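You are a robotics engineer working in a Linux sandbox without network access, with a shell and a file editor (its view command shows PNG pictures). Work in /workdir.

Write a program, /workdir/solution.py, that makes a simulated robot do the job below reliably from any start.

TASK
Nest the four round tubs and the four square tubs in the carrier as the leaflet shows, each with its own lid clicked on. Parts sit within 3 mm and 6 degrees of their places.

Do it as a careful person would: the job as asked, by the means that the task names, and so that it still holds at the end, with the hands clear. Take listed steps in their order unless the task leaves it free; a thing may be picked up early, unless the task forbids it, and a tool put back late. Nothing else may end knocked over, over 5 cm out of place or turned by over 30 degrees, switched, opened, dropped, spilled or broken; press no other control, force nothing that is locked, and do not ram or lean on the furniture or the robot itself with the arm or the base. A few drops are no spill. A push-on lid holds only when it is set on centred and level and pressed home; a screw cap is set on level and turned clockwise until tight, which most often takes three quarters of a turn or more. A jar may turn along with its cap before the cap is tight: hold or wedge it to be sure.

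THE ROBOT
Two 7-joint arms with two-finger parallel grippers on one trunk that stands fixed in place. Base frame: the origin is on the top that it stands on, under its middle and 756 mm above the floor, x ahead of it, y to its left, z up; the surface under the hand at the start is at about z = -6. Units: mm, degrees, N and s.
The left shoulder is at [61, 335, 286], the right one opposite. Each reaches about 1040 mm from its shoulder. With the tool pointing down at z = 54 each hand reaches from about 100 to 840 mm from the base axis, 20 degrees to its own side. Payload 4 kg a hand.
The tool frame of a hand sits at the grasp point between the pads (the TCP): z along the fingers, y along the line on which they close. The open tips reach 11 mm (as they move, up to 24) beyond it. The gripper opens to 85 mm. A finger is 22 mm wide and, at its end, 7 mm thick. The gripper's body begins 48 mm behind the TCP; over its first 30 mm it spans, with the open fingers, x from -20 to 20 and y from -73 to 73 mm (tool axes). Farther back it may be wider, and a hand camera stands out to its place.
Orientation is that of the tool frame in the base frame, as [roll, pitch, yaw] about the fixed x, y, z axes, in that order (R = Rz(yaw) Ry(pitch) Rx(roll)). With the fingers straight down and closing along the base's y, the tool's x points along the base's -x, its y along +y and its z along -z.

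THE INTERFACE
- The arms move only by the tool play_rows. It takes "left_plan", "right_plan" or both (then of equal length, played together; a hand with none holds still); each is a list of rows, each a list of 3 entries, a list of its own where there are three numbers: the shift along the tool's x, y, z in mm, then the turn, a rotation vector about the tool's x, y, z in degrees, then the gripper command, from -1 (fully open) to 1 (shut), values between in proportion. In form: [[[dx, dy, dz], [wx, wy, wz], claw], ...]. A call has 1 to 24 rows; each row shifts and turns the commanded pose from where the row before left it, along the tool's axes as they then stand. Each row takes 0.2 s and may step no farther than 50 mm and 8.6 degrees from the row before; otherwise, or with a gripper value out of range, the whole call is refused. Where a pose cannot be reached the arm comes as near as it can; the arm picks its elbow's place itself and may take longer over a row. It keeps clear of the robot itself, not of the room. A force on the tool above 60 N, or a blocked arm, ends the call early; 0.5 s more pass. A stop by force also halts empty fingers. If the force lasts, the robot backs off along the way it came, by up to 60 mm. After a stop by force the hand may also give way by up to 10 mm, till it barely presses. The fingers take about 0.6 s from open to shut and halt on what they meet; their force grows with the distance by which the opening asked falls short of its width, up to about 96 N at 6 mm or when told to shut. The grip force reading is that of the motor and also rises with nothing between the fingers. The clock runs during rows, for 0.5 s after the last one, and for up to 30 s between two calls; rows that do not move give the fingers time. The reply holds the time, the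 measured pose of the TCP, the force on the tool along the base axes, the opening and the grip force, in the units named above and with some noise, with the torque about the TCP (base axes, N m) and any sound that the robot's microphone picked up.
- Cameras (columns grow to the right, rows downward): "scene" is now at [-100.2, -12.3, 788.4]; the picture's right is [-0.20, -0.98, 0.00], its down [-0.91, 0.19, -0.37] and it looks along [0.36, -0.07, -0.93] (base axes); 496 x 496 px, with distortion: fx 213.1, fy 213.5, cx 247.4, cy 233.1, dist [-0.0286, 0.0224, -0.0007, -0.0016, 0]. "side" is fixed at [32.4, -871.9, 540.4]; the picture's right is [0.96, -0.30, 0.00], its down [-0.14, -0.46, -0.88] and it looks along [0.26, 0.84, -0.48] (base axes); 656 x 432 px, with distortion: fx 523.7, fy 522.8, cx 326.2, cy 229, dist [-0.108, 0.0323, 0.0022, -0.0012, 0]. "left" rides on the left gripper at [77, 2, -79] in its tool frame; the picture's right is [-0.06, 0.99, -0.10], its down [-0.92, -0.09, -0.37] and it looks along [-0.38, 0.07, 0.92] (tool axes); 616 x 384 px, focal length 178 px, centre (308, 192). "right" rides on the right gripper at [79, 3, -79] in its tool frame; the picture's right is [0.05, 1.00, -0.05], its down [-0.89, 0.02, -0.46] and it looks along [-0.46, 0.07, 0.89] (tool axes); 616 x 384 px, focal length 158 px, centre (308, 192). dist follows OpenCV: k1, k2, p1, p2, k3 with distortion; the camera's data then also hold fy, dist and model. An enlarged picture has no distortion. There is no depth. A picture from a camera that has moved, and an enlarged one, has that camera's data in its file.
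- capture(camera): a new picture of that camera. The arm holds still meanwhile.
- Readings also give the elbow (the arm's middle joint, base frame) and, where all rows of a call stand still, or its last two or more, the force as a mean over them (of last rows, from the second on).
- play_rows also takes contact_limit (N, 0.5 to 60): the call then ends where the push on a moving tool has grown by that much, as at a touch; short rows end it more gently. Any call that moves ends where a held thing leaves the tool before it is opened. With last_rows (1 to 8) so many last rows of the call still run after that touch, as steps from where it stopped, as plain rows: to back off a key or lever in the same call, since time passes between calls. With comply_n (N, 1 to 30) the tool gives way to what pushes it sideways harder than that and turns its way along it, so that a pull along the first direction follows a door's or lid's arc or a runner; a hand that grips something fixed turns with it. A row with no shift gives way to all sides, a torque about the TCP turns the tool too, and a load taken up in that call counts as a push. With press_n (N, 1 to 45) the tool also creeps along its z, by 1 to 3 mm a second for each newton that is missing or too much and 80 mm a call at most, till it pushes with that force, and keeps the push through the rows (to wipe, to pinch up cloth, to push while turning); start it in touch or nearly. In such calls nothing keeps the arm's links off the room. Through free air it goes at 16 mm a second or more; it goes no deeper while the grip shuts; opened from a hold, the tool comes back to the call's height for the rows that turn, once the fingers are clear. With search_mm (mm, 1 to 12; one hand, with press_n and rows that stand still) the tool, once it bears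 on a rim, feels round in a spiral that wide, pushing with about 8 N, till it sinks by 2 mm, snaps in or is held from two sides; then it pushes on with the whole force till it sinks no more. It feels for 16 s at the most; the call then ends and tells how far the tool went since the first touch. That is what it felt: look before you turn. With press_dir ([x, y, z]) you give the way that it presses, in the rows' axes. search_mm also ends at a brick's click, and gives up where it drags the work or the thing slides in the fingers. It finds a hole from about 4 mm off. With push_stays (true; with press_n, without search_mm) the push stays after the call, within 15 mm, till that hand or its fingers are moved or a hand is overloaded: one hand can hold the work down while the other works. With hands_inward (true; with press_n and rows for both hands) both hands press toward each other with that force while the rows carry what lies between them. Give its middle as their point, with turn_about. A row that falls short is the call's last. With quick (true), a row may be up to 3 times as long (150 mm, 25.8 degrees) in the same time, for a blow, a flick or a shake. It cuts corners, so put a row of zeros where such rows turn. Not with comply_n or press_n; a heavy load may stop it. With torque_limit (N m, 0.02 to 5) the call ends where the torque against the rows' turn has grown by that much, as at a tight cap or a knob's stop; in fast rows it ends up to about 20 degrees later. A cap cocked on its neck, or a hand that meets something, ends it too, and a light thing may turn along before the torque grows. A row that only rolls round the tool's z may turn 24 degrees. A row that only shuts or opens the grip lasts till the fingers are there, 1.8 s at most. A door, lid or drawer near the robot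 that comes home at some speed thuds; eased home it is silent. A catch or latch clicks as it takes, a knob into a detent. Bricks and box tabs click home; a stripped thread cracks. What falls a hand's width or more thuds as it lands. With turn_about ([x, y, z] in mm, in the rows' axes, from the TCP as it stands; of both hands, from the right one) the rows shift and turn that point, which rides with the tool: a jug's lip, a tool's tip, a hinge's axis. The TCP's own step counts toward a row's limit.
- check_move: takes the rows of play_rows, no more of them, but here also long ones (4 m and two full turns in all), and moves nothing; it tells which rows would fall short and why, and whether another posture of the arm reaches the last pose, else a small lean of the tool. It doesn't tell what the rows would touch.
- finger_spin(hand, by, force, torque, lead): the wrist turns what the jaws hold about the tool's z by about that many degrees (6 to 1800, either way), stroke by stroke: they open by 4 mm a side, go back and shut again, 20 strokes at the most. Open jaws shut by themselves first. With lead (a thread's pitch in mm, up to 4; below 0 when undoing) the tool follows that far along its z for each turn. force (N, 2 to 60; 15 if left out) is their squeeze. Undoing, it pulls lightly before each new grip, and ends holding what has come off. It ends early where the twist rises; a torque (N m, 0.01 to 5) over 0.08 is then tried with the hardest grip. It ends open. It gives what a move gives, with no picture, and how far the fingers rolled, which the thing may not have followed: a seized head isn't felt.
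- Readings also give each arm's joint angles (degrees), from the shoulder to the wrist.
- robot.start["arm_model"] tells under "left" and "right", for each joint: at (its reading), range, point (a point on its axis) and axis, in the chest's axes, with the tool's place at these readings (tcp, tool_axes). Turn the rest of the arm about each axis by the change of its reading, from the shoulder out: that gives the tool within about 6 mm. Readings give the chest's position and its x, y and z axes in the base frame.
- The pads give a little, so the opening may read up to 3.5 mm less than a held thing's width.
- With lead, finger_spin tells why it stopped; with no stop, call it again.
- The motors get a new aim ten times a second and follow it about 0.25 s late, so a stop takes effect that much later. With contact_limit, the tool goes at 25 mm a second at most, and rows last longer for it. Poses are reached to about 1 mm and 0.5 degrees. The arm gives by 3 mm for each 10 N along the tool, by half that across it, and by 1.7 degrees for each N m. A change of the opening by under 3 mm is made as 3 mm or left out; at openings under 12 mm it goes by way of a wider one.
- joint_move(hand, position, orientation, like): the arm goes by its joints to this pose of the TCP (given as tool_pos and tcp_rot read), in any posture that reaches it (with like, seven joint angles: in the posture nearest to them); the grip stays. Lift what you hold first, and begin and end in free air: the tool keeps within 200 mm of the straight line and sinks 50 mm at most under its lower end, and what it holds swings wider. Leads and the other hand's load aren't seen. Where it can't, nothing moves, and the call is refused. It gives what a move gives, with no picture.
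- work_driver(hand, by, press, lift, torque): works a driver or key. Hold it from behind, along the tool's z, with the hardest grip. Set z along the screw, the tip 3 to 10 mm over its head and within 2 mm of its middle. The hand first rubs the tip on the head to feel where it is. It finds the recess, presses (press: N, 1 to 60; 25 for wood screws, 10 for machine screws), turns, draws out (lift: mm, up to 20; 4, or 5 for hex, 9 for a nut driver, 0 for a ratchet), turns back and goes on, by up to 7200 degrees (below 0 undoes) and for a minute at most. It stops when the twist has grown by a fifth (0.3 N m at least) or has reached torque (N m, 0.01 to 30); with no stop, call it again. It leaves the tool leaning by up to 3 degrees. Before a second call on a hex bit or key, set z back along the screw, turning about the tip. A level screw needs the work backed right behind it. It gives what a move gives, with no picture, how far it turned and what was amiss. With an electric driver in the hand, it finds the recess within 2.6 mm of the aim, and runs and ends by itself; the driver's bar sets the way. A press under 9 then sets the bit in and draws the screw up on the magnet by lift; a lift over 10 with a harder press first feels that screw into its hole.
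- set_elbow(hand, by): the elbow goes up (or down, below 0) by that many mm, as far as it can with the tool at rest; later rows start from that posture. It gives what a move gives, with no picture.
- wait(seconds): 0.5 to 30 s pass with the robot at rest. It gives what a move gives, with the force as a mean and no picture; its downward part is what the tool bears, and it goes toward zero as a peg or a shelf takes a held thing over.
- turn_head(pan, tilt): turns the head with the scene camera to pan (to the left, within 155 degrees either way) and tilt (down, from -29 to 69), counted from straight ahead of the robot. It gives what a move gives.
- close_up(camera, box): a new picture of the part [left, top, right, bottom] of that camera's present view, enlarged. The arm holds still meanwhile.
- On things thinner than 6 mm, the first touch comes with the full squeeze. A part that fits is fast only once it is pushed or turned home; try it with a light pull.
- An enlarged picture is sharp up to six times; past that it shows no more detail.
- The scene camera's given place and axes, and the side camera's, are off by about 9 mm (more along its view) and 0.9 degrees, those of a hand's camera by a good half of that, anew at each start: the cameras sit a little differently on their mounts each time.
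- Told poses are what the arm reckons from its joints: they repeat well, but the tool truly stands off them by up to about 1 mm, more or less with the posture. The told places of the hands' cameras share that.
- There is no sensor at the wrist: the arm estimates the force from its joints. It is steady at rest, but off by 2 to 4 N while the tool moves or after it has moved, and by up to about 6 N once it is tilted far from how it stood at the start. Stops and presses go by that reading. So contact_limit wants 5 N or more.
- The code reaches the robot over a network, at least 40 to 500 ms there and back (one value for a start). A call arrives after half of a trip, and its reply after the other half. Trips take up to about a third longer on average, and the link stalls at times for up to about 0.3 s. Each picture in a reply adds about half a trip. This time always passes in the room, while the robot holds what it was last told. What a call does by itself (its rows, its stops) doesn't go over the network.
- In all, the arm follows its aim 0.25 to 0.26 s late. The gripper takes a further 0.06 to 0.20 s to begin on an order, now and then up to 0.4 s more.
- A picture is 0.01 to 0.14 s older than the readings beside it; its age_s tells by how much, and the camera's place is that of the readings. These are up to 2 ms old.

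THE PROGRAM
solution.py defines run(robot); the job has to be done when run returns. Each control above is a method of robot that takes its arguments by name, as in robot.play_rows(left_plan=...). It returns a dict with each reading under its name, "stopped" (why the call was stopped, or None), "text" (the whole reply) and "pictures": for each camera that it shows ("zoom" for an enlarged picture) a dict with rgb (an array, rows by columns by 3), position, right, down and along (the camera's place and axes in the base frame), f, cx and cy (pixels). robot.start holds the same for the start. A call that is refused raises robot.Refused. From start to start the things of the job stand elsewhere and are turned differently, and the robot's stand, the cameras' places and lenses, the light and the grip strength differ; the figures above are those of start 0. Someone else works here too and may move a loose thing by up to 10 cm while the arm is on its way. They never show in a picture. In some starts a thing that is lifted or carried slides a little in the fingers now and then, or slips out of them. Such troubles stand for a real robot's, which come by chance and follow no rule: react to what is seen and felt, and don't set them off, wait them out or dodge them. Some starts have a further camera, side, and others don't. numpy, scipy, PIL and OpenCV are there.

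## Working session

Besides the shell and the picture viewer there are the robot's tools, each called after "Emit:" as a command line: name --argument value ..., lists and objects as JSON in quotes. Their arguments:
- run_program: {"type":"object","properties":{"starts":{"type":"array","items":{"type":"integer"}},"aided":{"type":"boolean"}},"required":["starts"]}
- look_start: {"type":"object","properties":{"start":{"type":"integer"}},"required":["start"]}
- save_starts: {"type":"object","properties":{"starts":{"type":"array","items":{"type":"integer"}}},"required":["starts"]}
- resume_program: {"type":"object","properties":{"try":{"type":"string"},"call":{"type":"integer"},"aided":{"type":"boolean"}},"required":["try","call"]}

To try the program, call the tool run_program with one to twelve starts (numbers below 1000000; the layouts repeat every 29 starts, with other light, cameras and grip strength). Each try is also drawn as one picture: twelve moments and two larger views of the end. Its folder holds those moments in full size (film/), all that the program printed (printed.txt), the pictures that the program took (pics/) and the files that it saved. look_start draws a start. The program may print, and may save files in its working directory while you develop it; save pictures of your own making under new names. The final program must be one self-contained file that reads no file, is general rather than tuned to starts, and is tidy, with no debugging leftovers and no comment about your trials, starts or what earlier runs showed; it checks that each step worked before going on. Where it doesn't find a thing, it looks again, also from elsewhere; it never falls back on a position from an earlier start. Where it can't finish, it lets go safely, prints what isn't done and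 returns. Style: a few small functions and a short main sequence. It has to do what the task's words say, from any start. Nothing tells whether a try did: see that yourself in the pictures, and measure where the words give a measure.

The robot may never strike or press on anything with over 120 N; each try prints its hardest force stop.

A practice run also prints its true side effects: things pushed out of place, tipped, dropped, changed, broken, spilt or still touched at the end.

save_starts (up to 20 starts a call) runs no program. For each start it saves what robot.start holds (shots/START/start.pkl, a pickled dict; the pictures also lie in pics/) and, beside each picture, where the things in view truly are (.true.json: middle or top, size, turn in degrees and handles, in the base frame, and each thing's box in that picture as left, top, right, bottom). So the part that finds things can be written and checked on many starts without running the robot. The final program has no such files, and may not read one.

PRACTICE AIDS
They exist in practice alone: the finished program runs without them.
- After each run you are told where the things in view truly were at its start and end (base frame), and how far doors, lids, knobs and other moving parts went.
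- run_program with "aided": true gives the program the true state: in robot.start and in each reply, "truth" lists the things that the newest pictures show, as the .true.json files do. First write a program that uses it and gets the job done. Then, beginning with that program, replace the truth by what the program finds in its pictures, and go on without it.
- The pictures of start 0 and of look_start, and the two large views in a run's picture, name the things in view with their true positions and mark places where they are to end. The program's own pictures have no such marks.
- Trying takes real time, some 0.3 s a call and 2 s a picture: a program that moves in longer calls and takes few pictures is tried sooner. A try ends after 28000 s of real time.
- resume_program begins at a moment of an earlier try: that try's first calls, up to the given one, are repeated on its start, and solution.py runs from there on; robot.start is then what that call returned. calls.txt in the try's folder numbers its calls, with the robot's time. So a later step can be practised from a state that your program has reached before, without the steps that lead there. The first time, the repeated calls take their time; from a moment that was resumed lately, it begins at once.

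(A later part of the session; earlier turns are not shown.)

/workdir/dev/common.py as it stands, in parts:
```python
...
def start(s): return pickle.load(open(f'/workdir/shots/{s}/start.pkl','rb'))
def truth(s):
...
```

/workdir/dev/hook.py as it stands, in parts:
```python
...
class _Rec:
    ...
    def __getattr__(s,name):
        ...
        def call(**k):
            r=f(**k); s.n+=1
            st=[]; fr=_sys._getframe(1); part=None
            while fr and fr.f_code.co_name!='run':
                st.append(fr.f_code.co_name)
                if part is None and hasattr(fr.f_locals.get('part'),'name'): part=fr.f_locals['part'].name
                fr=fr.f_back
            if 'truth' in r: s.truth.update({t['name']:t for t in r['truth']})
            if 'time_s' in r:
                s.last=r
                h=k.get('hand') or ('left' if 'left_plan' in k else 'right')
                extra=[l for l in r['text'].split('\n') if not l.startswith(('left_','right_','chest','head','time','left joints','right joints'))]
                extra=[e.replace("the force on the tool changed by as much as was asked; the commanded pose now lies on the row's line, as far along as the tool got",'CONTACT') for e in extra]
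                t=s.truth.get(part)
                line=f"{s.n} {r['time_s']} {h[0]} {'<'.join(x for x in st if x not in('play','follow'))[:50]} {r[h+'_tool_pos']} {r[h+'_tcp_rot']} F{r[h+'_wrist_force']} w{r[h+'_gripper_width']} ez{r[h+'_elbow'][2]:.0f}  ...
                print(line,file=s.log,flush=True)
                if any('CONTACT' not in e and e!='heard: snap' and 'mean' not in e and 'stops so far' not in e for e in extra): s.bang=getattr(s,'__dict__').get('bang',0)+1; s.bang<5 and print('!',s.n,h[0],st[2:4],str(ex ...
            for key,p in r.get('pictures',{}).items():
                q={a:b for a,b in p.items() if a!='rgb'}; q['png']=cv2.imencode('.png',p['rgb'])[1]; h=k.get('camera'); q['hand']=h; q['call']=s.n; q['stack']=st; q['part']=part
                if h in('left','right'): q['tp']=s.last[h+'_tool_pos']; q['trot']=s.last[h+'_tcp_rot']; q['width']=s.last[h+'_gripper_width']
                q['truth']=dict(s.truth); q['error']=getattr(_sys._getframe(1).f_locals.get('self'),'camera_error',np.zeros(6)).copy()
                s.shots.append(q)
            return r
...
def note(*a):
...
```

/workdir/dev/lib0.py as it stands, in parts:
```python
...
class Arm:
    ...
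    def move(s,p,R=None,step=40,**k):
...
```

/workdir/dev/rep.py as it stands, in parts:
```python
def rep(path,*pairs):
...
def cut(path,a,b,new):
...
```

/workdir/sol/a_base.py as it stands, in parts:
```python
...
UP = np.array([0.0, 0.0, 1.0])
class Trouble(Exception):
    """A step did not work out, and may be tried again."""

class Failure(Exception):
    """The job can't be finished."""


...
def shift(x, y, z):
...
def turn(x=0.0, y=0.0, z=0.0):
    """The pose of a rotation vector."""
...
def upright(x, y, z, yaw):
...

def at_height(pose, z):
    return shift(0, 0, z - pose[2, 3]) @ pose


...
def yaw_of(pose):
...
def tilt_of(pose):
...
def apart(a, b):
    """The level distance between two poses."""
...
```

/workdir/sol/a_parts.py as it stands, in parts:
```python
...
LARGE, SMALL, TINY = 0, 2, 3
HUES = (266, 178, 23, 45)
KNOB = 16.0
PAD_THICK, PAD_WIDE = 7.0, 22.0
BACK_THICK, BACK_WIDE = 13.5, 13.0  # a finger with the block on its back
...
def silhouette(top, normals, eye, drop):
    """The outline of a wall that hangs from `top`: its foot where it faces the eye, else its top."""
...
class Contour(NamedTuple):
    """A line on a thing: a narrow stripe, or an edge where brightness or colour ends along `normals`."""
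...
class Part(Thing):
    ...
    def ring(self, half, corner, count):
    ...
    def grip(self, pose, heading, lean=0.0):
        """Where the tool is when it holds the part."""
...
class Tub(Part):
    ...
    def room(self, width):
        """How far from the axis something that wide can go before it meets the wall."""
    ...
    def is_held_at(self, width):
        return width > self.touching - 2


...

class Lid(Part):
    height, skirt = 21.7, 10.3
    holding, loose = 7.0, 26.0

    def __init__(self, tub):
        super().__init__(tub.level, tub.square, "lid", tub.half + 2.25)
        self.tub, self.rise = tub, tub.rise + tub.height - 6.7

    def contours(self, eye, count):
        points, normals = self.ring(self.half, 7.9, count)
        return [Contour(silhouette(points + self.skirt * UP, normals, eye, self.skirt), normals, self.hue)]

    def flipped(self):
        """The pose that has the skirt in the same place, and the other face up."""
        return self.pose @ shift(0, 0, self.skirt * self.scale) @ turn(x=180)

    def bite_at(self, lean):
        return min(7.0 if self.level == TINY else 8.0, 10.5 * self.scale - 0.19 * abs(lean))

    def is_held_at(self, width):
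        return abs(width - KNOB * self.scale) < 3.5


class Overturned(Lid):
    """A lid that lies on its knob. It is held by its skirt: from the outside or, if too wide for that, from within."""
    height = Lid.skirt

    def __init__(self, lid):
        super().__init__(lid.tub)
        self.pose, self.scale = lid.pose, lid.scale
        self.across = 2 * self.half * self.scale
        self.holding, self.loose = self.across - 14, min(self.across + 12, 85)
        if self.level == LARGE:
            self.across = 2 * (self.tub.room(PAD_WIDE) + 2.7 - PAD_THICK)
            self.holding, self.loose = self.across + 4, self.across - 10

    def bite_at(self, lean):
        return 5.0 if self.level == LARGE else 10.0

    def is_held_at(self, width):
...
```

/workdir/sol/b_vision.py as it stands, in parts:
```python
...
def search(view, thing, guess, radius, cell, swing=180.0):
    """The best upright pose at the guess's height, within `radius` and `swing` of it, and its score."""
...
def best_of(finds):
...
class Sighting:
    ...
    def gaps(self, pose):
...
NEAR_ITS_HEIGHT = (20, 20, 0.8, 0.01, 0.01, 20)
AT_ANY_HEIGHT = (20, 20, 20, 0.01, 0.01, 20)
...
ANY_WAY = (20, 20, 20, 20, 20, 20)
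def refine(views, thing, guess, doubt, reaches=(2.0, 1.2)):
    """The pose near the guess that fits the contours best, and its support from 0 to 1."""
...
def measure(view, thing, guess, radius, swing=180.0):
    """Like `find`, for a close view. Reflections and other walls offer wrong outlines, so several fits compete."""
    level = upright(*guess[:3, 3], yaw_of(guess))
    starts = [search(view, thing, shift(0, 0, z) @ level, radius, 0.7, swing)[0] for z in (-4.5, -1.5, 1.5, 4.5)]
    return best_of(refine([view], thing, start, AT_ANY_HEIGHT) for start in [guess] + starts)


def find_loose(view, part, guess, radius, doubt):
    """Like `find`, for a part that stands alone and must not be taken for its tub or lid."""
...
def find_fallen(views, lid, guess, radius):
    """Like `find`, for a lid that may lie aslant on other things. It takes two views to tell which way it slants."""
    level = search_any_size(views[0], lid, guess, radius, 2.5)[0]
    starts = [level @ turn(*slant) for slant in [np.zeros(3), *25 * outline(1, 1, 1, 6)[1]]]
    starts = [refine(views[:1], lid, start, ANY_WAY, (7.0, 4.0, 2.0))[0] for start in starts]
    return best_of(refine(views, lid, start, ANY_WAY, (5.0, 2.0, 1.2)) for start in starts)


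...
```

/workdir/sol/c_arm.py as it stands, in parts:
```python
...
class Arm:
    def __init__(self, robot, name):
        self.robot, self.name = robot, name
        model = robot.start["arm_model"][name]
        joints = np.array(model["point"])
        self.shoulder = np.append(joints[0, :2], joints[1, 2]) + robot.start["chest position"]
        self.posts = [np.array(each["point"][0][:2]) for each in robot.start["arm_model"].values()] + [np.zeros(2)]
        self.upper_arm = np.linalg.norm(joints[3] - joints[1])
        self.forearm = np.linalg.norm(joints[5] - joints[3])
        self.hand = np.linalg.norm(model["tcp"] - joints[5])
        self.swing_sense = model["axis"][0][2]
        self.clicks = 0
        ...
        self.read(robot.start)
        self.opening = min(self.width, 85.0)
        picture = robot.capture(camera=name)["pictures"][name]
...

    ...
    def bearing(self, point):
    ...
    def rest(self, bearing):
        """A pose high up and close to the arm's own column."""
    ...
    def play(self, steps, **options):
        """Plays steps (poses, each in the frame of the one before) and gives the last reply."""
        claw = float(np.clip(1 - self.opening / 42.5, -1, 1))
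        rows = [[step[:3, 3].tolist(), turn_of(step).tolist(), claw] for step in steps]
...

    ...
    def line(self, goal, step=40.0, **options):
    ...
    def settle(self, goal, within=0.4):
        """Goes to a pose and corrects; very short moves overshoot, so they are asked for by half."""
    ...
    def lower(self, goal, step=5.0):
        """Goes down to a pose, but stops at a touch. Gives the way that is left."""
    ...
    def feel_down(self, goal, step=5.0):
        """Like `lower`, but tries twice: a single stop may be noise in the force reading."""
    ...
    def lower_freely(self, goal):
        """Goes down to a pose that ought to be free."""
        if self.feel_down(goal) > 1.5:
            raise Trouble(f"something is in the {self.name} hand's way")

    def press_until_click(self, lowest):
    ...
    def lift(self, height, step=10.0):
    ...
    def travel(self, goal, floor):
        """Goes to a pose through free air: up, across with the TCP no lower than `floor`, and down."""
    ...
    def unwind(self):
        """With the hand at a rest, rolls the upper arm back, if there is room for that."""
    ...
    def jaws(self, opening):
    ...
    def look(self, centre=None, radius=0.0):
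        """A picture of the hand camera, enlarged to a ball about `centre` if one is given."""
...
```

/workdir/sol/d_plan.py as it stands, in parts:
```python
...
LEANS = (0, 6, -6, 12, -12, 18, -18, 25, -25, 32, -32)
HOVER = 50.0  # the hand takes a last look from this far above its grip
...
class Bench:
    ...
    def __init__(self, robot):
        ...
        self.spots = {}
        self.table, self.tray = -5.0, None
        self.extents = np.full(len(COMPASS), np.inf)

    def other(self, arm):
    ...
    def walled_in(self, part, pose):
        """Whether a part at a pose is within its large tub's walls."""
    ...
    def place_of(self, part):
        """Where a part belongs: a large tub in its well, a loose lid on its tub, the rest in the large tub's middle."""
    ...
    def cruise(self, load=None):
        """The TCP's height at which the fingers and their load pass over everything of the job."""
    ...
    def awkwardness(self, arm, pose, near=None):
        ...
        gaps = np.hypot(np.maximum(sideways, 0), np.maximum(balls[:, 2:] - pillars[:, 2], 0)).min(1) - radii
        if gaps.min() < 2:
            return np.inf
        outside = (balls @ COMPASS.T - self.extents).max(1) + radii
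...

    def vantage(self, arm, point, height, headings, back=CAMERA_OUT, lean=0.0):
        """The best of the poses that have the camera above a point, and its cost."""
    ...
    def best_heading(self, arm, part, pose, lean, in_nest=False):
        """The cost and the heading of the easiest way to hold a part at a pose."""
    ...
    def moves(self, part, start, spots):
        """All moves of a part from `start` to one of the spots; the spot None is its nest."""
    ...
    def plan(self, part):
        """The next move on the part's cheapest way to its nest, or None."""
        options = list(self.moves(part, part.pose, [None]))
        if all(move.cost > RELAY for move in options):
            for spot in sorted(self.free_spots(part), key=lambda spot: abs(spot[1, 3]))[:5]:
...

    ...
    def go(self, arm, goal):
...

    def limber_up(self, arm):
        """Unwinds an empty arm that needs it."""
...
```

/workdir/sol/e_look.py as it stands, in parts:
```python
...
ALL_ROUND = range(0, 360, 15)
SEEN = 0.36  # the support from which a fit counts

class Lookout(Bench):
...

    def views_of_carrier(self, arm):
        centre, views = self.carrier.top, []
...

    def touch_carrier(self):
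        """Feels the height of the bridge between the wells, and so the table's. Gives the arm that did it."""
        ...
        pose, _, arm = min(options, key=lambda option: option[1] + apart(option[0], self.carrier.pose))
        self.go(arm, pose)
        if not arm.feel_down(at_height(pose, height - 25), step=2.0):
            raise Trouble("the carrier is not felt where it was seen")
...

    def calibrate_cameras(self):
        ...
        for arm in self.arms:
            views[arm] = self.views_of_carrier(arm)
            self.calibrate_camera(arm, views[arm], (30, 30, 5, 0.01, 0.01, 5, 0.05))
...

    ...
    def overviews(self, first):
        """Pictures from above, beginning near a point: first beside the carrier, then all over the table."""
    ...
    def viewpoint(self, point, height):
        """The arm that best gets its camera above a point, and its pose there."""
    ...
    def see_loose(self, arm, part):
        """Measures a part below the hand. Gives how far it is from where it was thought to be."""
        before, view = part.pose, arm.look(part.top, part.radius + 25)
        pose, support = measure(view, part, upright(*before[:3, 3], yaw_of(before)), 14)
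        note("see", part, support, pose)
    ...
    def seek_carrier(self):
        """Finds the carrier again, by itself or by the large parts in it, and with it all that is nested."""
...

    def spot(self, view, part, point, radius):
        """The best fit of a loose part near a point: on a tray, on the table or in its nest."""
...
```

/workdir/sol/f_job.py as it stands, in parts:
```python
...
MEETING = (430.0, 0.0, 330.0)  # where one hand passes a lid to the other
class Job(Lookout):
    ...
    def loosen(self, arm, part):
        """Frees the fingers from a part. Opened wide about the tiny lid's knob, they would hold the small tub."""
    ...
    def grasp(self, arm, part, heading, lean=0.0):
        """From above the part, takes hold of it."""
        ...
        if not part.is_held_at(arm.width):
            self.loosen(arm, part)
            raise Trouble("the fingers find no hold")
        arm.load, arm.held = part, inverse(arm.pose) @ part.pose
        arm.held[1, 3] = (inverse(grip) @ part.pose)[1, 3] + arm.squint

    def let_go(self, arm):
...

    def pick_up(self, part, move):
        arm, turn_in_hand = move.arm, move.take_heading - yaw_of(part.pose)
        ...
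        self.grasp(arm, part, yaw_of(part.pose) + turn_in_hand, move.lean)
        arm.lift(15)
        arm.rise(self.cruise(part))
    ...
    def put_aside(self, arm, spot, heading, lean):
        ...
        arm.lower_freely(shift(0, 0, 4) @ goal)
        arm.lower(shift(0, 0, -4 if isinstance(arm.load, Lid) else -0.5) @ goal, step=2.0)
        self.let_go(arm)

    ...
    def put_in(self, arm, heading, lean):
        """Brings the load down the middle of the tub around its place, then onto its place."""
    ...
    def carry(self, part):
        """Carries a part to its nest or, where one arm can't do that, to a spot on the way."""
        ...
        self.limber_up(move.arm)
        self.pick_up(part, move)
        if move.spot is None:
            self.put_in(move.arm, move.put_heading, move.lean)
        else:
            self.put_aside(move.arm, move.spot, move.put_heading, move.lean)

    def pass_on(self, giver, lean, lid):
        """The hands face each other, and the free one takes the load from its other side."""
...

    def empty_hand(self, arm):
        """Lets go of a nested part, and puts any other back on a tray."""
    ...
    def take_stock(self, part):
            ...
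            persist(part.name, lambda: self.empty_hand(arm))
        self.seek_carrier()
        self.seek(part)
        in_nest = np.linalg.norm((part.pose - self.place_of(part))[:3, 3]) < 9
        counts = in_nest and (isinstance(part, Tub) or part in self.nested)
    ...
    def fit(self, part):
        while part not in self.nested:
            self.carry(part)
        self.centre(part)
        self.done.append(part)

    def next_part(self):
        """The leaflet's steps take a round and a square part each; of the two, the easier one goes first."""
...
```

```bash
cd /workdir && PYTHONPATH=dev python3 - <<'E'
from rep import *
cut('a_parts.py','''class Lid(Part):''',None,'''class Lid(Part):
    height, skirt_top = 21.7, SKIRT
    holding, loose = 7.0, 26.0

    def __init__(self, tub):
        super().__init__(tub.level, tub.square, "lid", tub.half + 2.25)
        self.tub, self.rise = tub, tub.rise + tub.height - 6.7

    def contours(self, eye, count):
        points, normals = self.ring(self.half, 7.9, count)
        return [Contour(silhouette(points + self.skirt_top * UP, normals, eye, SKIRT), normals, self.hue)]

    def bite_at(self, lean):
        return min(7.0 if self.level == TINY else 8.0, 10.5 * self.scale - 0.19 * abs(lean))

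    def is_held_at(self, width):
        return abs(width - KNOB * self.scale) < 3.5


class Overturned(Lid):
    """A lid that stands on its knob. It is held by its skirt: from outside or, if too wide for that, from within."""
    skirt_top = Lid.height

    def __init__(self, lid):
        super().__init__(lid.tub)
        self.scale, self.pose = lid.scale, lid.pose @ shift(0, 0, (SKIRT - self.height) * lid.scale)
        if self.level == LARGE:
            self.touching = 2 * (self.tub.room(PAD_WIDE) + 2.7 - PAD_THICK)
            self.holding, self.loose = self.touching + 5, self.touching - 10
        else:
            self.touching = 2 * self.half * self.scale
            self.holding, self.loose = self.touching - 14, min(self.touching + 12, WIDEST)

    def bite_at(self, lean):
        return 6.0 if self.level == LARGE else 9.0

    def is_held_at(self, width):
        return width > self.touching - 7
''')
rep('a_parts.py','KNOB = 16.0\n','KNOB, SKIRT = 16.0, 10.3\nWIDEST = 85.0\n')
rep('c_arm.py','min(self.width, 85.0)','min(self.width, WIDEST)','1 - self.opening / 42.5','1 - 2 * self.opening / WIDEST',
'''        if self.feel_down(goal) > 1.5:
''','''        if self.feel_down(goal) > 1.5:
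            self.balked.append(goal)
''')
rep('a_base.py','''class Failure(''','''class NoHold(Trouble):
    """The fingers have met nothing."""


class Failure(''','''def at_height(''','''def levelled(pose):
    return upright(*pose[:3, 3], yaw_of(pose))


def at_height(''')
rep('b_vision.py','''    level = upright(*guess[:3, 3], yaw_of(guess))
    starts = [search(view, thing, shift(0, 0, z) @ level, radius, 0.7, swing)[0] for z in (-4.5, -1.5, 1.5, 4.5)]
''','''    starts = [search(view, thing, shift(0, 0, z) @ levelled(guess), radius, 0.7, swing)[0]
              for z in (-4.5, -1.5, 1.5, 4.5)]
''','''    return best_of(refine(views, lid, start, ANY_WAY, (5.0, 2.0, 1.2)) for start in starts)
''','''    pose, support = best_of(refine(views, lid, start, ANY_WAY, (7.0, 4.0, 2.0, 1.2)) for start in starts)
    return best_of([(pose, support - 0.04), refine(views, lid, levelled(pose), AT_ANY_HEIGHT)])
''','It takes two views to tell which way it slants.','It takes several views to tell which way.')
rep('d_plan.py','''        if gaps.min() < 2:
''','''        gaps = np.minimum(gaps, balls[:, 2] - radii - self.tray)
        if gaps.min() < 2:
''','''        self.table, self.tray = -5.0, None''','''        self.table, self.tray = -5.0, 16.0''',
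'''        """The next move on the part's cheapest way to its nest, or None."""
        options = list(self.moves(part, part.pose, [None]))
''','''        """The next move on the part's cheapest way to its nest, or None. What lies aslant is first set down level."""
        options = list(self.moves(part, part.pose, [None])) if tilt_of(part.pose) < 3 else []
''')
cut('e_look.py','''    def spot(self''',None,'''    def spot(self, views, part, point, radius):
        """The best fit of a loose part near a point. A tub stands on a tray, on the table or in its nest."""
        if isinstance(part, Lid):
            pose, support = find_fallen(views, part, shift(*point), radius)
            return pose, (support - 0.08) * (-25 < pose[2, 3] - self.table < 130)
        guesses = [(shift(*point[:2], self.tray), radius), (shift(*point[:2], self.table), radius),
                   (self.place_of(part), 12)]
        return best_of(find_loose(view, part, *guess, NEAR_ITS_HEIGHT) for view in views for guess in guesses)

    def inspect(self, part, point):
        """Looks from three sides at what may be the part. Gives the best fit."""
        arm, top = self.viewpoint(point, self.table + 180)[0], point + (part.height - 12) * UP
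        views = arm and self.views_around(arm, top, part.radius + 40, [(0, 180, 10), (-100, 180, -20), (100, 180, -20)])
        return self.spot(views, part, point, 30) if views else (None, 0.0)

    def seek(self, part):
        """Finds a loose part again."""
        inspected = []
        for view, station in self.overviews(part.top):
            finds = [self.spot([view], part, station + [x, y, 10], 100) for x in (-95, 95) for y in (-95, 95)]
            for guess, support in sorted(finds, key=lambda found: -found[1]):
                if support > SEEN - 0.08 and all(apart(guess, other) > 15 for other in inspected):
                    note("seek", part, support, guess, tilt_of(guess))
                    inspected.append(guess)
                    pose, support = self.inspect(part, guess[:3, 3])
                    note("seek2", part, support, pose, support and tilt_of(pose))
                    if support > SEEN:
                        part.pose = pose
                        return
        raise Failure(f"the {part.name} is lost")
''')
cut('e_look.py','''    def views_of_carrier(self''','''    def touch_carrier''','''    def views_around(self, arm, centre, radius, stances):
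        """Pictures of a point. Each stance is the hand's turn, its height, and how far it stands back."""
        views = []
        for swing, height, back in stances:
            headings = arm.bearing(centre) + swing + np.arange(-15, 16, 15)
            pose, cost = self.vantage(arm, centre, self.table + height, headings, back)
            if cost < np.inf:
                self.go(arm, pose)
                views.append(arm.look(centre, radius))
        return views

''')
rep('e_look.py','self.views_of_carrier(arm)','self.views_around(arm, self.carrier.top, 145, CALIBRATION_STANCES)',
'''[(0, 180, 10), (-100, 180, -20), (100, 180, -20)]''','INSPECTION_STANCES',
'''SEEN = 0.36''','''CALIBRATION_STANCES = (-90, 260, 30), (-90, 160, 60), (0, 160, 0), (0, 160, 100), (90, 160, 60), (90, 260, 30)
INSPECTION_STANCES = (0, 180, 10), (-100, 180, -20), (100, 180, -20)
SEEN = 0.36''',
'''        pose, support = measure(view, part, upright(*before[:3, 3], yaw_of(before)), 14)''','''        pose, support = measure(view, part, before, 14)''',
'''            self.go(arm, pose)
            view = arm.look(self.carrier.top + 40 * UP, 210)''','''            if not arm:
                continue
            self.go(arm, pose)
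            view = arm.look(self.carrier.top + 40 * UP, 210)''')
cut('f_job.py','''    def pass_on(self''','''    def empty_hand''','')
cut('f_job.py','''    def pick_up(self''','''        arm.lift(15)''','''    def pick_up(self, arm, part, heading, lean):
        def above(height):
            return shift(0, 0, height) @ part.grip(part.pose, yaw_of(part.pose) + turn_in_hand, lean)

        turn_in_hand = heading - yaw_of(part.pose)
        self.loosen(arm, part)
        self.go(arm, above(HOVER))
        self.see_loose(arm, part)
        for _ in range(3):
            arm.settle(above(28), within=2.0)
            if self.see_loose(arm, part) < 2:
                break
        self.grasp(arm, part, yaw_of(part.pose) + turn_in_hand, lean)
''')
rep('f_job.py','''        self.pick_up(part, move)
        if move.spot is None:
            self.put_in(move.arm, move.put_heading, move.lean)
        else:
            self.put_aside(move.arm, move.spot, move.put_heading, move.lean)
''','''        self.pick_up(move.arm, part, move.take_heading, move.lean)
        if move.spot is None:
            self.put_in(move.arm, move.put_heading, move.lean)
        else:
            self.put_aside(move.arm, move.spot, move.put_heading, move.lean)

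    def turn_over(self, lid):
        """Takes a lid that stands on its knob, and passes it to the other hand, which sets it down the right way up."""
        overturned = Overturned(lid)
        options = [(*self.best_heading(arm, overturned, overturned.pose, lean), arm, lean)
                   for arm, lean in itertools.product(self.arms, LEANS)]
        cost, heading, giver, lean = min(options, key=lambda option: option[0] + abs(option[3]))
        if cost == np.inf or self.walled_in(lid, lid.pose):
            raise Trouble("no hand gets hold of it")
        note("turn over", lid.name, giver.name, lean, heading)
        taker, meeting = self.other(giver), shift(*MEETING) @ turn(x=-90 * np.sign(giver.shoulder[1]))
        self.rest_arms(giver, taker)
        self.pick_up(giver, overturned, heading, lean)
        self.rest_arms(giver, taker)
        giver.travel(overturned.grip(meeting, 0, lean), self.cruise())
        lid.pose = meeting @ shift(0, 0, lid.height * lid.scale) @ turn(x=180)
        taker.jaws(lid.loose)
        taker.travel(lid.grip(lid.pose, 0) @ shift(0, 0, -HOVER), self.cruise())
        self.grasp(taker, lid, 0)
        self.let_go(giver)
        self.rest_arms(giver, taker)
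        self.empty_hand(taker)
''','''            self.carry(part)
''','''            try:
                self.carry(part)
            except NoHold:
                self.turn_over(part)
''','raise Trouble("the fingers find no hold")','raise NoHold("the fingers find no hold")',
'''        arm.lower(shift(0, 0, -4 if isinstance(arm.load, Lid) else -0.5) @ goal, step=2.0)
''','''        arm.lower(shift(0, 0, -4 if isinstance(arm.load, Lid) else -0.5) @ goal, step=2.0)
''','''        self.loosen(arm, part)
        arm.line(shift(*20 * part.pose[:3, 2]) @ arm.pose, step=10.0)
''','''        self.loosen(arm, part)
        arm.line(shift(*20 * part.pose[:3, 2]) @ arm.pose, step=10.0)
        part.pose = levelled(part.pose)
''','''        self.seek_carrier()
        self.seek(part)
''','''        if part not in self.nested:
            part.pose = at_height(levelled(part.pose), self.table)
        self.seek_carrier()
        self.seek(part)
''')
rep('a_parts.py','''        return width > self.touching - 2
''','''        """The jaws open against the wall as if it weren't there, so their width tells nothing."""
        return True
''')
cut('d_plan.py','''    def limber_up(self''',None,'''    def rest_arms(self, *arms):
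        for arm in arms:
            self.go(arm, arm.rest(0))
            arm.unwind()

    def limber_up(self, arm):
        """Unwinds an empty arm that needs it."""
        if arm.wound > 70:
            self.go(arm, arm.rest(arm.bearing(arm.pose[:3, 3])))
            arm.unwind()
''')
E
cat > dev/faults.py <<'E'


# ================= fault injection (practice only): lets held lids fall at random moments
_play=Arm.play; _rng=[]; _due={}; _count={}
def _faulty(self,steps,**o):
    lid=self.load
    if type(lid) is Lid and not o and abs(self.pose[2,2])>.8:
        if not _rng: _rng.append(np.random.default_rng(int(abs(self.robot.start['left_tool_pos'][0])*10)+SEED))
        rng=_rng[0]; st=[]; fr=_sys._getframe(1)
        while fr: st.append(fr.f_code.co_name); fr=fr.f_back
        if lid not in _due: _due[lid]=rng.choice(WHERE)
        if _due[lid] in st and st[:4].count('travel')+('put_in'==st[3]) and len(steps)>(1 if _due[lid]=='put_in' else 3) and 'rise' not in st and not (_due[lid]=='put_in' and 'peer' in st):
            k=len(steps) if _due[lid]=='put_in' else int(rng.integers(1,len(steps)))
            _play(self,steps[:k]); 
            if _due[lid]=='put_in': _due[lid]=None; self.line(shift(0,0,-(20+8*lid.level))@self.pose); steps=[np.eye(4)]*(k+3)
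            _due[lid]=None; self.load=None; keep=self.opening; self.opening=30; _play(self,(steps[k:]+[np.eye(4)]*3)[:3]); self.opening=keep; _play(self,[np.eye(4)]*5); self.load=lid
            t=_R.truth.get(lid.name,{}); print('DROP',_R.n,lid.name,t.get('centre'),t.get('tilt'))
            return _play(self,[np.eye(4)])
    return _play(self,steps,**o)
Arm.play=_faulty
E
cat > dev/faulty.sh <<'E'
#!/bin/sh
cd /workdir; cat sol/*.py dev/hook.py dev/faults.py > solution.py; echo "SEED=$1; WHERE='$2'.split()" >> solution.py; python3 -m py_compile solution.py && echo built faulty
E
chmod +x dev/faulty.sh; sed -i "s/e!='heard: snap'/e not in('heard: snap','heard: thud')/" dev/hook.py; dev/faulty.sh 1 "peer peer peer put_in none"; python3 dev/offline.py 20 2
```

```text
built faulty
20 l r(16) l r(16) r(16) l-6>l l r(17) l r(17) l r(16) l l>r(16) l t7
2 r l-12(21) l l>r l l-18>r l r r l>r r l-6>r l r l>r t10
```

```bash
cd /workdir && cat dev/build.sh dev/faulty.sh dev/faults.py && wc -l sol/*.py && cat sol/a_base.py sol/a_parts.py
```

```text
#!/bin/sh
# dev build: with recorder and notes. "final": without.
cd /workdir
if [ "$1" = final ]; then cat sol/*.py | grep -v '^ *note(' > solution.py; else cat sol/*.py dev/hook.py > solution.py; fi
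python3 -m py_compile solution.py && wc -l solution.py
#!/bin/sh
cd /workdir; cat sol/*.py dev/hook.py dev/faults.py > solution.py; echo "SEED=$1; WHERE='$2'.split()" >> solution.py; python3 -m py_compile solution.py && echo built faulty


# ================= fault injection (practice only): lets held lids fall at random moments
_play=Arm.play; _rng=[]; _due={}; _count={}
def _faulty(self,steps,**o):
    lid=self.load
    if type(lid) is Lid and not o and abs(self.pose[2,2])>.8:
        if not _rng: _rng.append(np.random.default_rng(int(abs(self.robot.start['left_tool_pos'][0])*10)+SEED))
        rng=_rng[0]; st=[]; fr=_sys._getframe(1)
        while fr: st.append(fr.f_code.co_name); fr=fr.f_back
        if lid not in _due: _due[lid]=rng.choice(WHERE)
        if _due[lid] in st and st[:4].count('travel')+('put_in'==st[3]) and len(steps)>(1 if _due[lid]=='put_in' else 3) and 'rise' not in st and not (_due[lid]=='put_in' and 'peer' in st):
            k=len(steps) if _due[lid]=='put_in' else int(rng.integers(1,len(steps)))
            _play(self,steps[:k]); 
            if _due[lid]=='put_in': _due[lid]=None; self.line(shift(0,0,-(20+8*lid.level))@self.pose); steps=[np.eye(4)]*(k+3)
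            _due[lid]=None; self.load=None; keep=self.opening; self.opening=30; _play(self,(steps[k:]+[np.eye(4)]*3)[:3]); self.opening=keep; _play(self,[np.eye(4)]*5); self.load=lid
            t=_R.truth.get(lid.name,{}); print('DROP',_R.n,lid.name,t.get('centre'),t.get('tilt'))
            return _play(self,[np.eye(4)])
    return _play(self,steps,**o)
Arm.play=_faulty
  109 sol/a_base.py
  184 sol/a_parts.py
  249 sol/b_vision.py
  235 sol/c_arm.py
  180 sol/d_plan.py
  242 sol/e_look.py
  314 sol/f_job.py
 1513 total
"""Nest two sets of four tubs in their carrier and click their lids on, in the leaflet's order.

Tubs are held from the inside, since no finger fits between two nested walls; lids are held by
their knobs. Every place comes from fitting the parts' outlines to the hand cameras' pictures.
Units are mm, degrees and N. Poses are 4 x 4 matrices in the robot's base frame.
"""
import itertools
import re
from contextlib import suppress
from typing import NamedTuple, Optional

import cv2
import numpy as np
from scipy.ndimage import gaussian_filter1d
from scipy.optimize import least_squares
from scipy.spatial.transform import Rotation

UP = np.array([0.0, 0.0, 1.0])


class Trouble(Exception):
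    """A step did not work out, and may be tried again."""


class NoHold(Trouble):
    """The fingers have met nothing."""


class Failure(Exception):
    """The job can't be finished."""


# ---------------------------------------------------------------- poses

def shift(x, y, z):
    pose = np.eye(4)
    pose[:3, 3] = x, y, z
    return pose


def turn(x=0.0, y=0.0, z=0.0):
    """The pose of a rotation vector."""
    pose = np.eye(4)
    pose[:3, :3] = cv2.Rodrigues(np.radians([x, y, z]))[0]
    return pose


def turn_of(pose):
    return Rotation.from_matrix(pose[:3, :3]).as_rotvec(degrees=True)


def inverse(pose):
    return np.linalg.inv(pose)


def apply(pose, points):
    return np.asarray(points) @ pose[:3, :3].T + pose[:3, 3]


def upright(x, y, z, yaw):
    return shift(x, y, z) @ turn(z=yaw)


def levelled(pose):
    return upright(*pose[:3, 3], yaw_of(pose))


def at_height(pose, z):
    return shift(0, 0, z - pose[2, 3]) @ pose


def between(a, b, share):
    """The pose that share of the way from one pose to another."""
    return shift(*(b - a)[:3, 3] * share) @ a @ turn(*turn_of(inverse(a) @ b) * share)


def stages(a, b, step):
    """Poses from one to another, no more than `step` and 8 degrees apart."""
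    way = inverse(a) @ b
    count = int(max(np.linalg.norm(way[:3, 3]) / step, np.linalg.norm(turn_of(way)) / 8)) + 1
    return [between(a, b, stage / count) for stage in range(1, count + 1)]


def yaw_of(pose):
    return np.degrees(np.arctan2(pose[1, 0], pose[0, 0]))


def tilt_of(pose):
    return np.degrees(np.arccos(np.clip(pose[2, 2], -1, 1)))


def apart(a, b):
    """The level distance between two poses."""
    return np.linalg.norm(a[:2, 3] - b[:2, 3])


def wrap(angle, period=360.0):
    return (angle + period / 2) % period - period / 2


def unit(vector):
    return vector / (np.linalg.norm(vector, axis=-1, keepdims=True) + 1e-12)


def tool_pose(point, heading, lean=0.0, beyond=0.0):
    """Fingers down, camera toward `heading`, leaning about the jaws' line, with `point` that far beyond the TCP."""
    return upright(*point, heading) @ turn(x=180) @ turn(y=lean) @ shift(0, 0, -beyond)


# ---------------------------------------------------------------- the things of the job

SIZES = ("large", "medium", "small", "tiny")
LARGE, SMALL, TINY = 0, 2, 3
HUES = (266, 178, 23, 45)
KNOB, SKIRT = 16.0, 10.3
WIDEST = 85.0
PAD_THICK, PAD_WIDE = 7.0, 22.0
BACK_THICK, BACK_WIDE = 13.5, 13.0  # a finger with the block on its back
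LINK_WIDE = 26.0
LINK_PROFILE = (22.8, 29.8, 37.8, 45.0), (42.8, 45.2, 56.0, 64.0)  # how far the links stand out, at what height


def outline(half_x, half_y, corner, count):
    """Points evenly spread round a rounded rectangle or circle, and their outward normals."""
    angles = np.concatenate([np.radians(90 * k + np.linspace(0, 90, 24)) for k in range(4)] + [[0]])
    normals = np.stack([np.cos(angles), np.sin(angles), 0 * angles], 1)
    quadrants = np.repeat([[1, 1, 0], [-1, 1, 0], [-1, -1, 0], [1, -1, 0], [1, 1, 0]], [24, 24, 24, 24, 1], 0)
    points = quadrants * [half_x - corner, half_y - corner, 0] + corner * normals
    length = np.append(0, np.cumsum(np.linalg.norm(np.diff(points, axis=0), axis=1)))
    stops = (np.arange(count) + 0.5) / count * length[-1]
    points, normals = (np.stack([np.interp(stops, length, v) for v in a.T], 1) for a in (points, normals))
    return points, unit(normals)


def silhouette(top, normals, eye, drop):
    """The outline of a wall that hangs from `top`: its foot where it faces the eye, else its top."""
    return top - UP * drop * (np.sum((eye - top) * normals, axis=1, keepdims=True) > 0)


class Contour(NamedTuple):
    """A line on a thing: a narrow stripe, or an edge where brightness or colour ends along `normals`."""
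    points: np.ndarray
    normals: np.ndarray
    hue: Optional[float] = None
    stripe: bool = False


class Thing:
    """Measures are nominal and go with `scale`. The origin is the middle of the foot."""
    scale = 1.0
    pose = hue = None

    @property
    def top(self):
        return apply(self.pose, self.height * self.scale * UP)

    def contours_from(self, view, pose, count):
        eye = apply(inverse(pose), view.pose[:3, 3]) / self.scale
        return self.contours(eye, count)


class Carrier(Thing):
    name, period, radius, height = "carrier", 360, 125.0, 24.0
    well_offset = 58.0
    covered = 0  # -1 or 1 while a tub hides the end at -x or +x

    def contours(self, eye, count):
        points, normals = outline(114, 57, 7.5, count)
        shown = points[:, 0] * self.covered < 10
        found = [Contour(points[shown] + self.height * UP, normals[shown])]
        for middle, corner in ((-self.well_offset, 42.55), (self.well_offset, 6.1)):
            if middle * self.covered <= 0:
                points, normals = outline(42.55, 42.55, corner, count // 2)
                found.append(Contour(silhouette(points + [middle, 0, 23.4], -normals, eye, 14.7), -normals))
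        return found

    def well(self, square):
        return self.pose @ shift(*self.scale * np.array([self.well_offset * (1 if square else -1), 0, 4.8]))


class Part(Thing):
    """`rise` is its place's height over the well's floor; `holding` and `loose` are openings of the jaws."""

    def __init__(self, level, square, kind, half):
        self.level, self.square, self.half, self.hue = level, square, half, HUES[level]
        self.name = f"{SIZES[level]} {'square' if square else 'round'} {kind}"
        self.period, self.radius = (90, 1.33 * half) if square else (0, half)

    def ring(self, half, corner, count):
        return outline(half, half, corner if self.square else half, count)

    def headings(self, pose):
        """The hand's headings in which the fingers fit."""
        return yaw_of(pose) + np.arange(0, 360, self.period or 15)

    def turned_like(self, pose, like):
        """Of the poses that the part's symmetry makes the same, the one nearest to `like` in its turn."""
        gap = yaw_of(like) - yaw_of(pose)
        return pose @ turn(z=gap - (wrap(gap, 90) if self.square else 0))

    def grip(self, pose, heading, lean=0.0):
        """Where the tool is when it holds the part."""
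        middle, beyond = (self.height * self.scale - 4) * UP, tip_beyond(self.holding) + 4 - self.bite_at(lean)
        return pose @ tool_pose(middle, heading - yaw_of(pose), lean, beyond)


class Tub(Part):
    def __init__(self, level, square):
        super().__init__(level, square, "tub", 44.0 - 8 * level)
        self.tub, self.height, self.rise = self, 84.5 - 19.5 * level, 3.0 * level
        self.core = np.zeros(2)  # from its axis to the common middle of itself and what it contains

    def contours(self, eye, count):
        rim, normals = self.ring(self.half - 1, 4.4, count)
        return [Contour(rim + self.height * UP, normals, None, True),
                Contour(rim + 0.9 * normals + (self.height - 8.9) * UP, normals, self.hue, True)]

    def room(self, width):
        """How far from the axis something that wide can go before it meets the wall."""
        inner = (self.half - 2.5) * self.scale
        return inner if self.square else np.sqrt(inner ** 2 - width ** 2 / 4)

    def bite_at(self, lean):
        return 14 + 0.1 * abs(lean)

    @property
    def touching(self):
        """The opening at which the fingers' backs meet the wall."""
        return 2 * (self.room(BACK_WIDE) - BACK_THICK) - 0.3

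    @property
    def holding(self):
        return self.touching + 3.6

    @property
    def loose(self):
        return max(self.touching - 7.4, 0.0)

    def is_held_at(self, width):
        """The jaws open against the wall as if it weren't there, so their width tells nothing."""
        return True


class Floor(Thing):
    """What shows of a nested tiny tub from straight above: its rim is faint, but its floor is a bright patch."""
    height = 3.0

    def __init__(self, tub):
        self.tub, self.scale, self.period, self.radius = tub, tub.scale, tub.period, tub.radius

    def contours(self, eye, count):
        points, normals = self.tub.ring(self.tub.half - 4.05, 0.5, count)
        return [Contour(points + self.height * UP, normals)]


class Lid(Part):
    height, skirt_top = 21.7, SKIRT
    holding, loose = 7.0, 26.0

    def __init__(self, tub):
        super().__init__(tub.level, tub.square, "lid", tub.half + 2.25)
        self.tub, self.rise = tub, tub.rise + tub.height - 6.7

    def contours(self, eye, count):
        points, normals = self.ring(self.half, 7.9, count)
        return [Contour(silhouette(points + self.skirt_top * UP, normals, eye, SKIRT), normals, self.hue)]

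    def bite_at(self, lean):
        return min(7.0 if self.level == TINY else 8.0, 10.5 * self.scale - 0.19 * abs(lean))

    def is_held_at(self, width):
        return abs(width - KNOB * self.scale) < 3.5


class Overturned(Lid):
    """A lid that stands on its knob. It is held by its skirt: from outside or, if too wide for that, from within."""
    skirt_top = Lid.height

    def __init__(self, lid):
        super().__init__(lid.tub)
        self.scale, self.pose = lid.scale, lid.pose @ shift(0, 0, (SKIRT - self.height) * lid.scale)
        if self.level == LARGE:
            self.touching = 2 * (self.tub.room(PAD_WIDE) + 2.7 - PAD_THICK)
            self.holding, self.loose = self.touching + 5, self.touching - 10
        else:
            self.touching = 2 * self.half * self.scale
            self.holding, self.loose = self.touching - 14, min(self.touching + 12, WIDEST)

    def bite_at(self, lean):
        return 6.0 if self.level == LARGE else 9.0

    def is_held_at(self, width):
        return width > self.touching - 7
```

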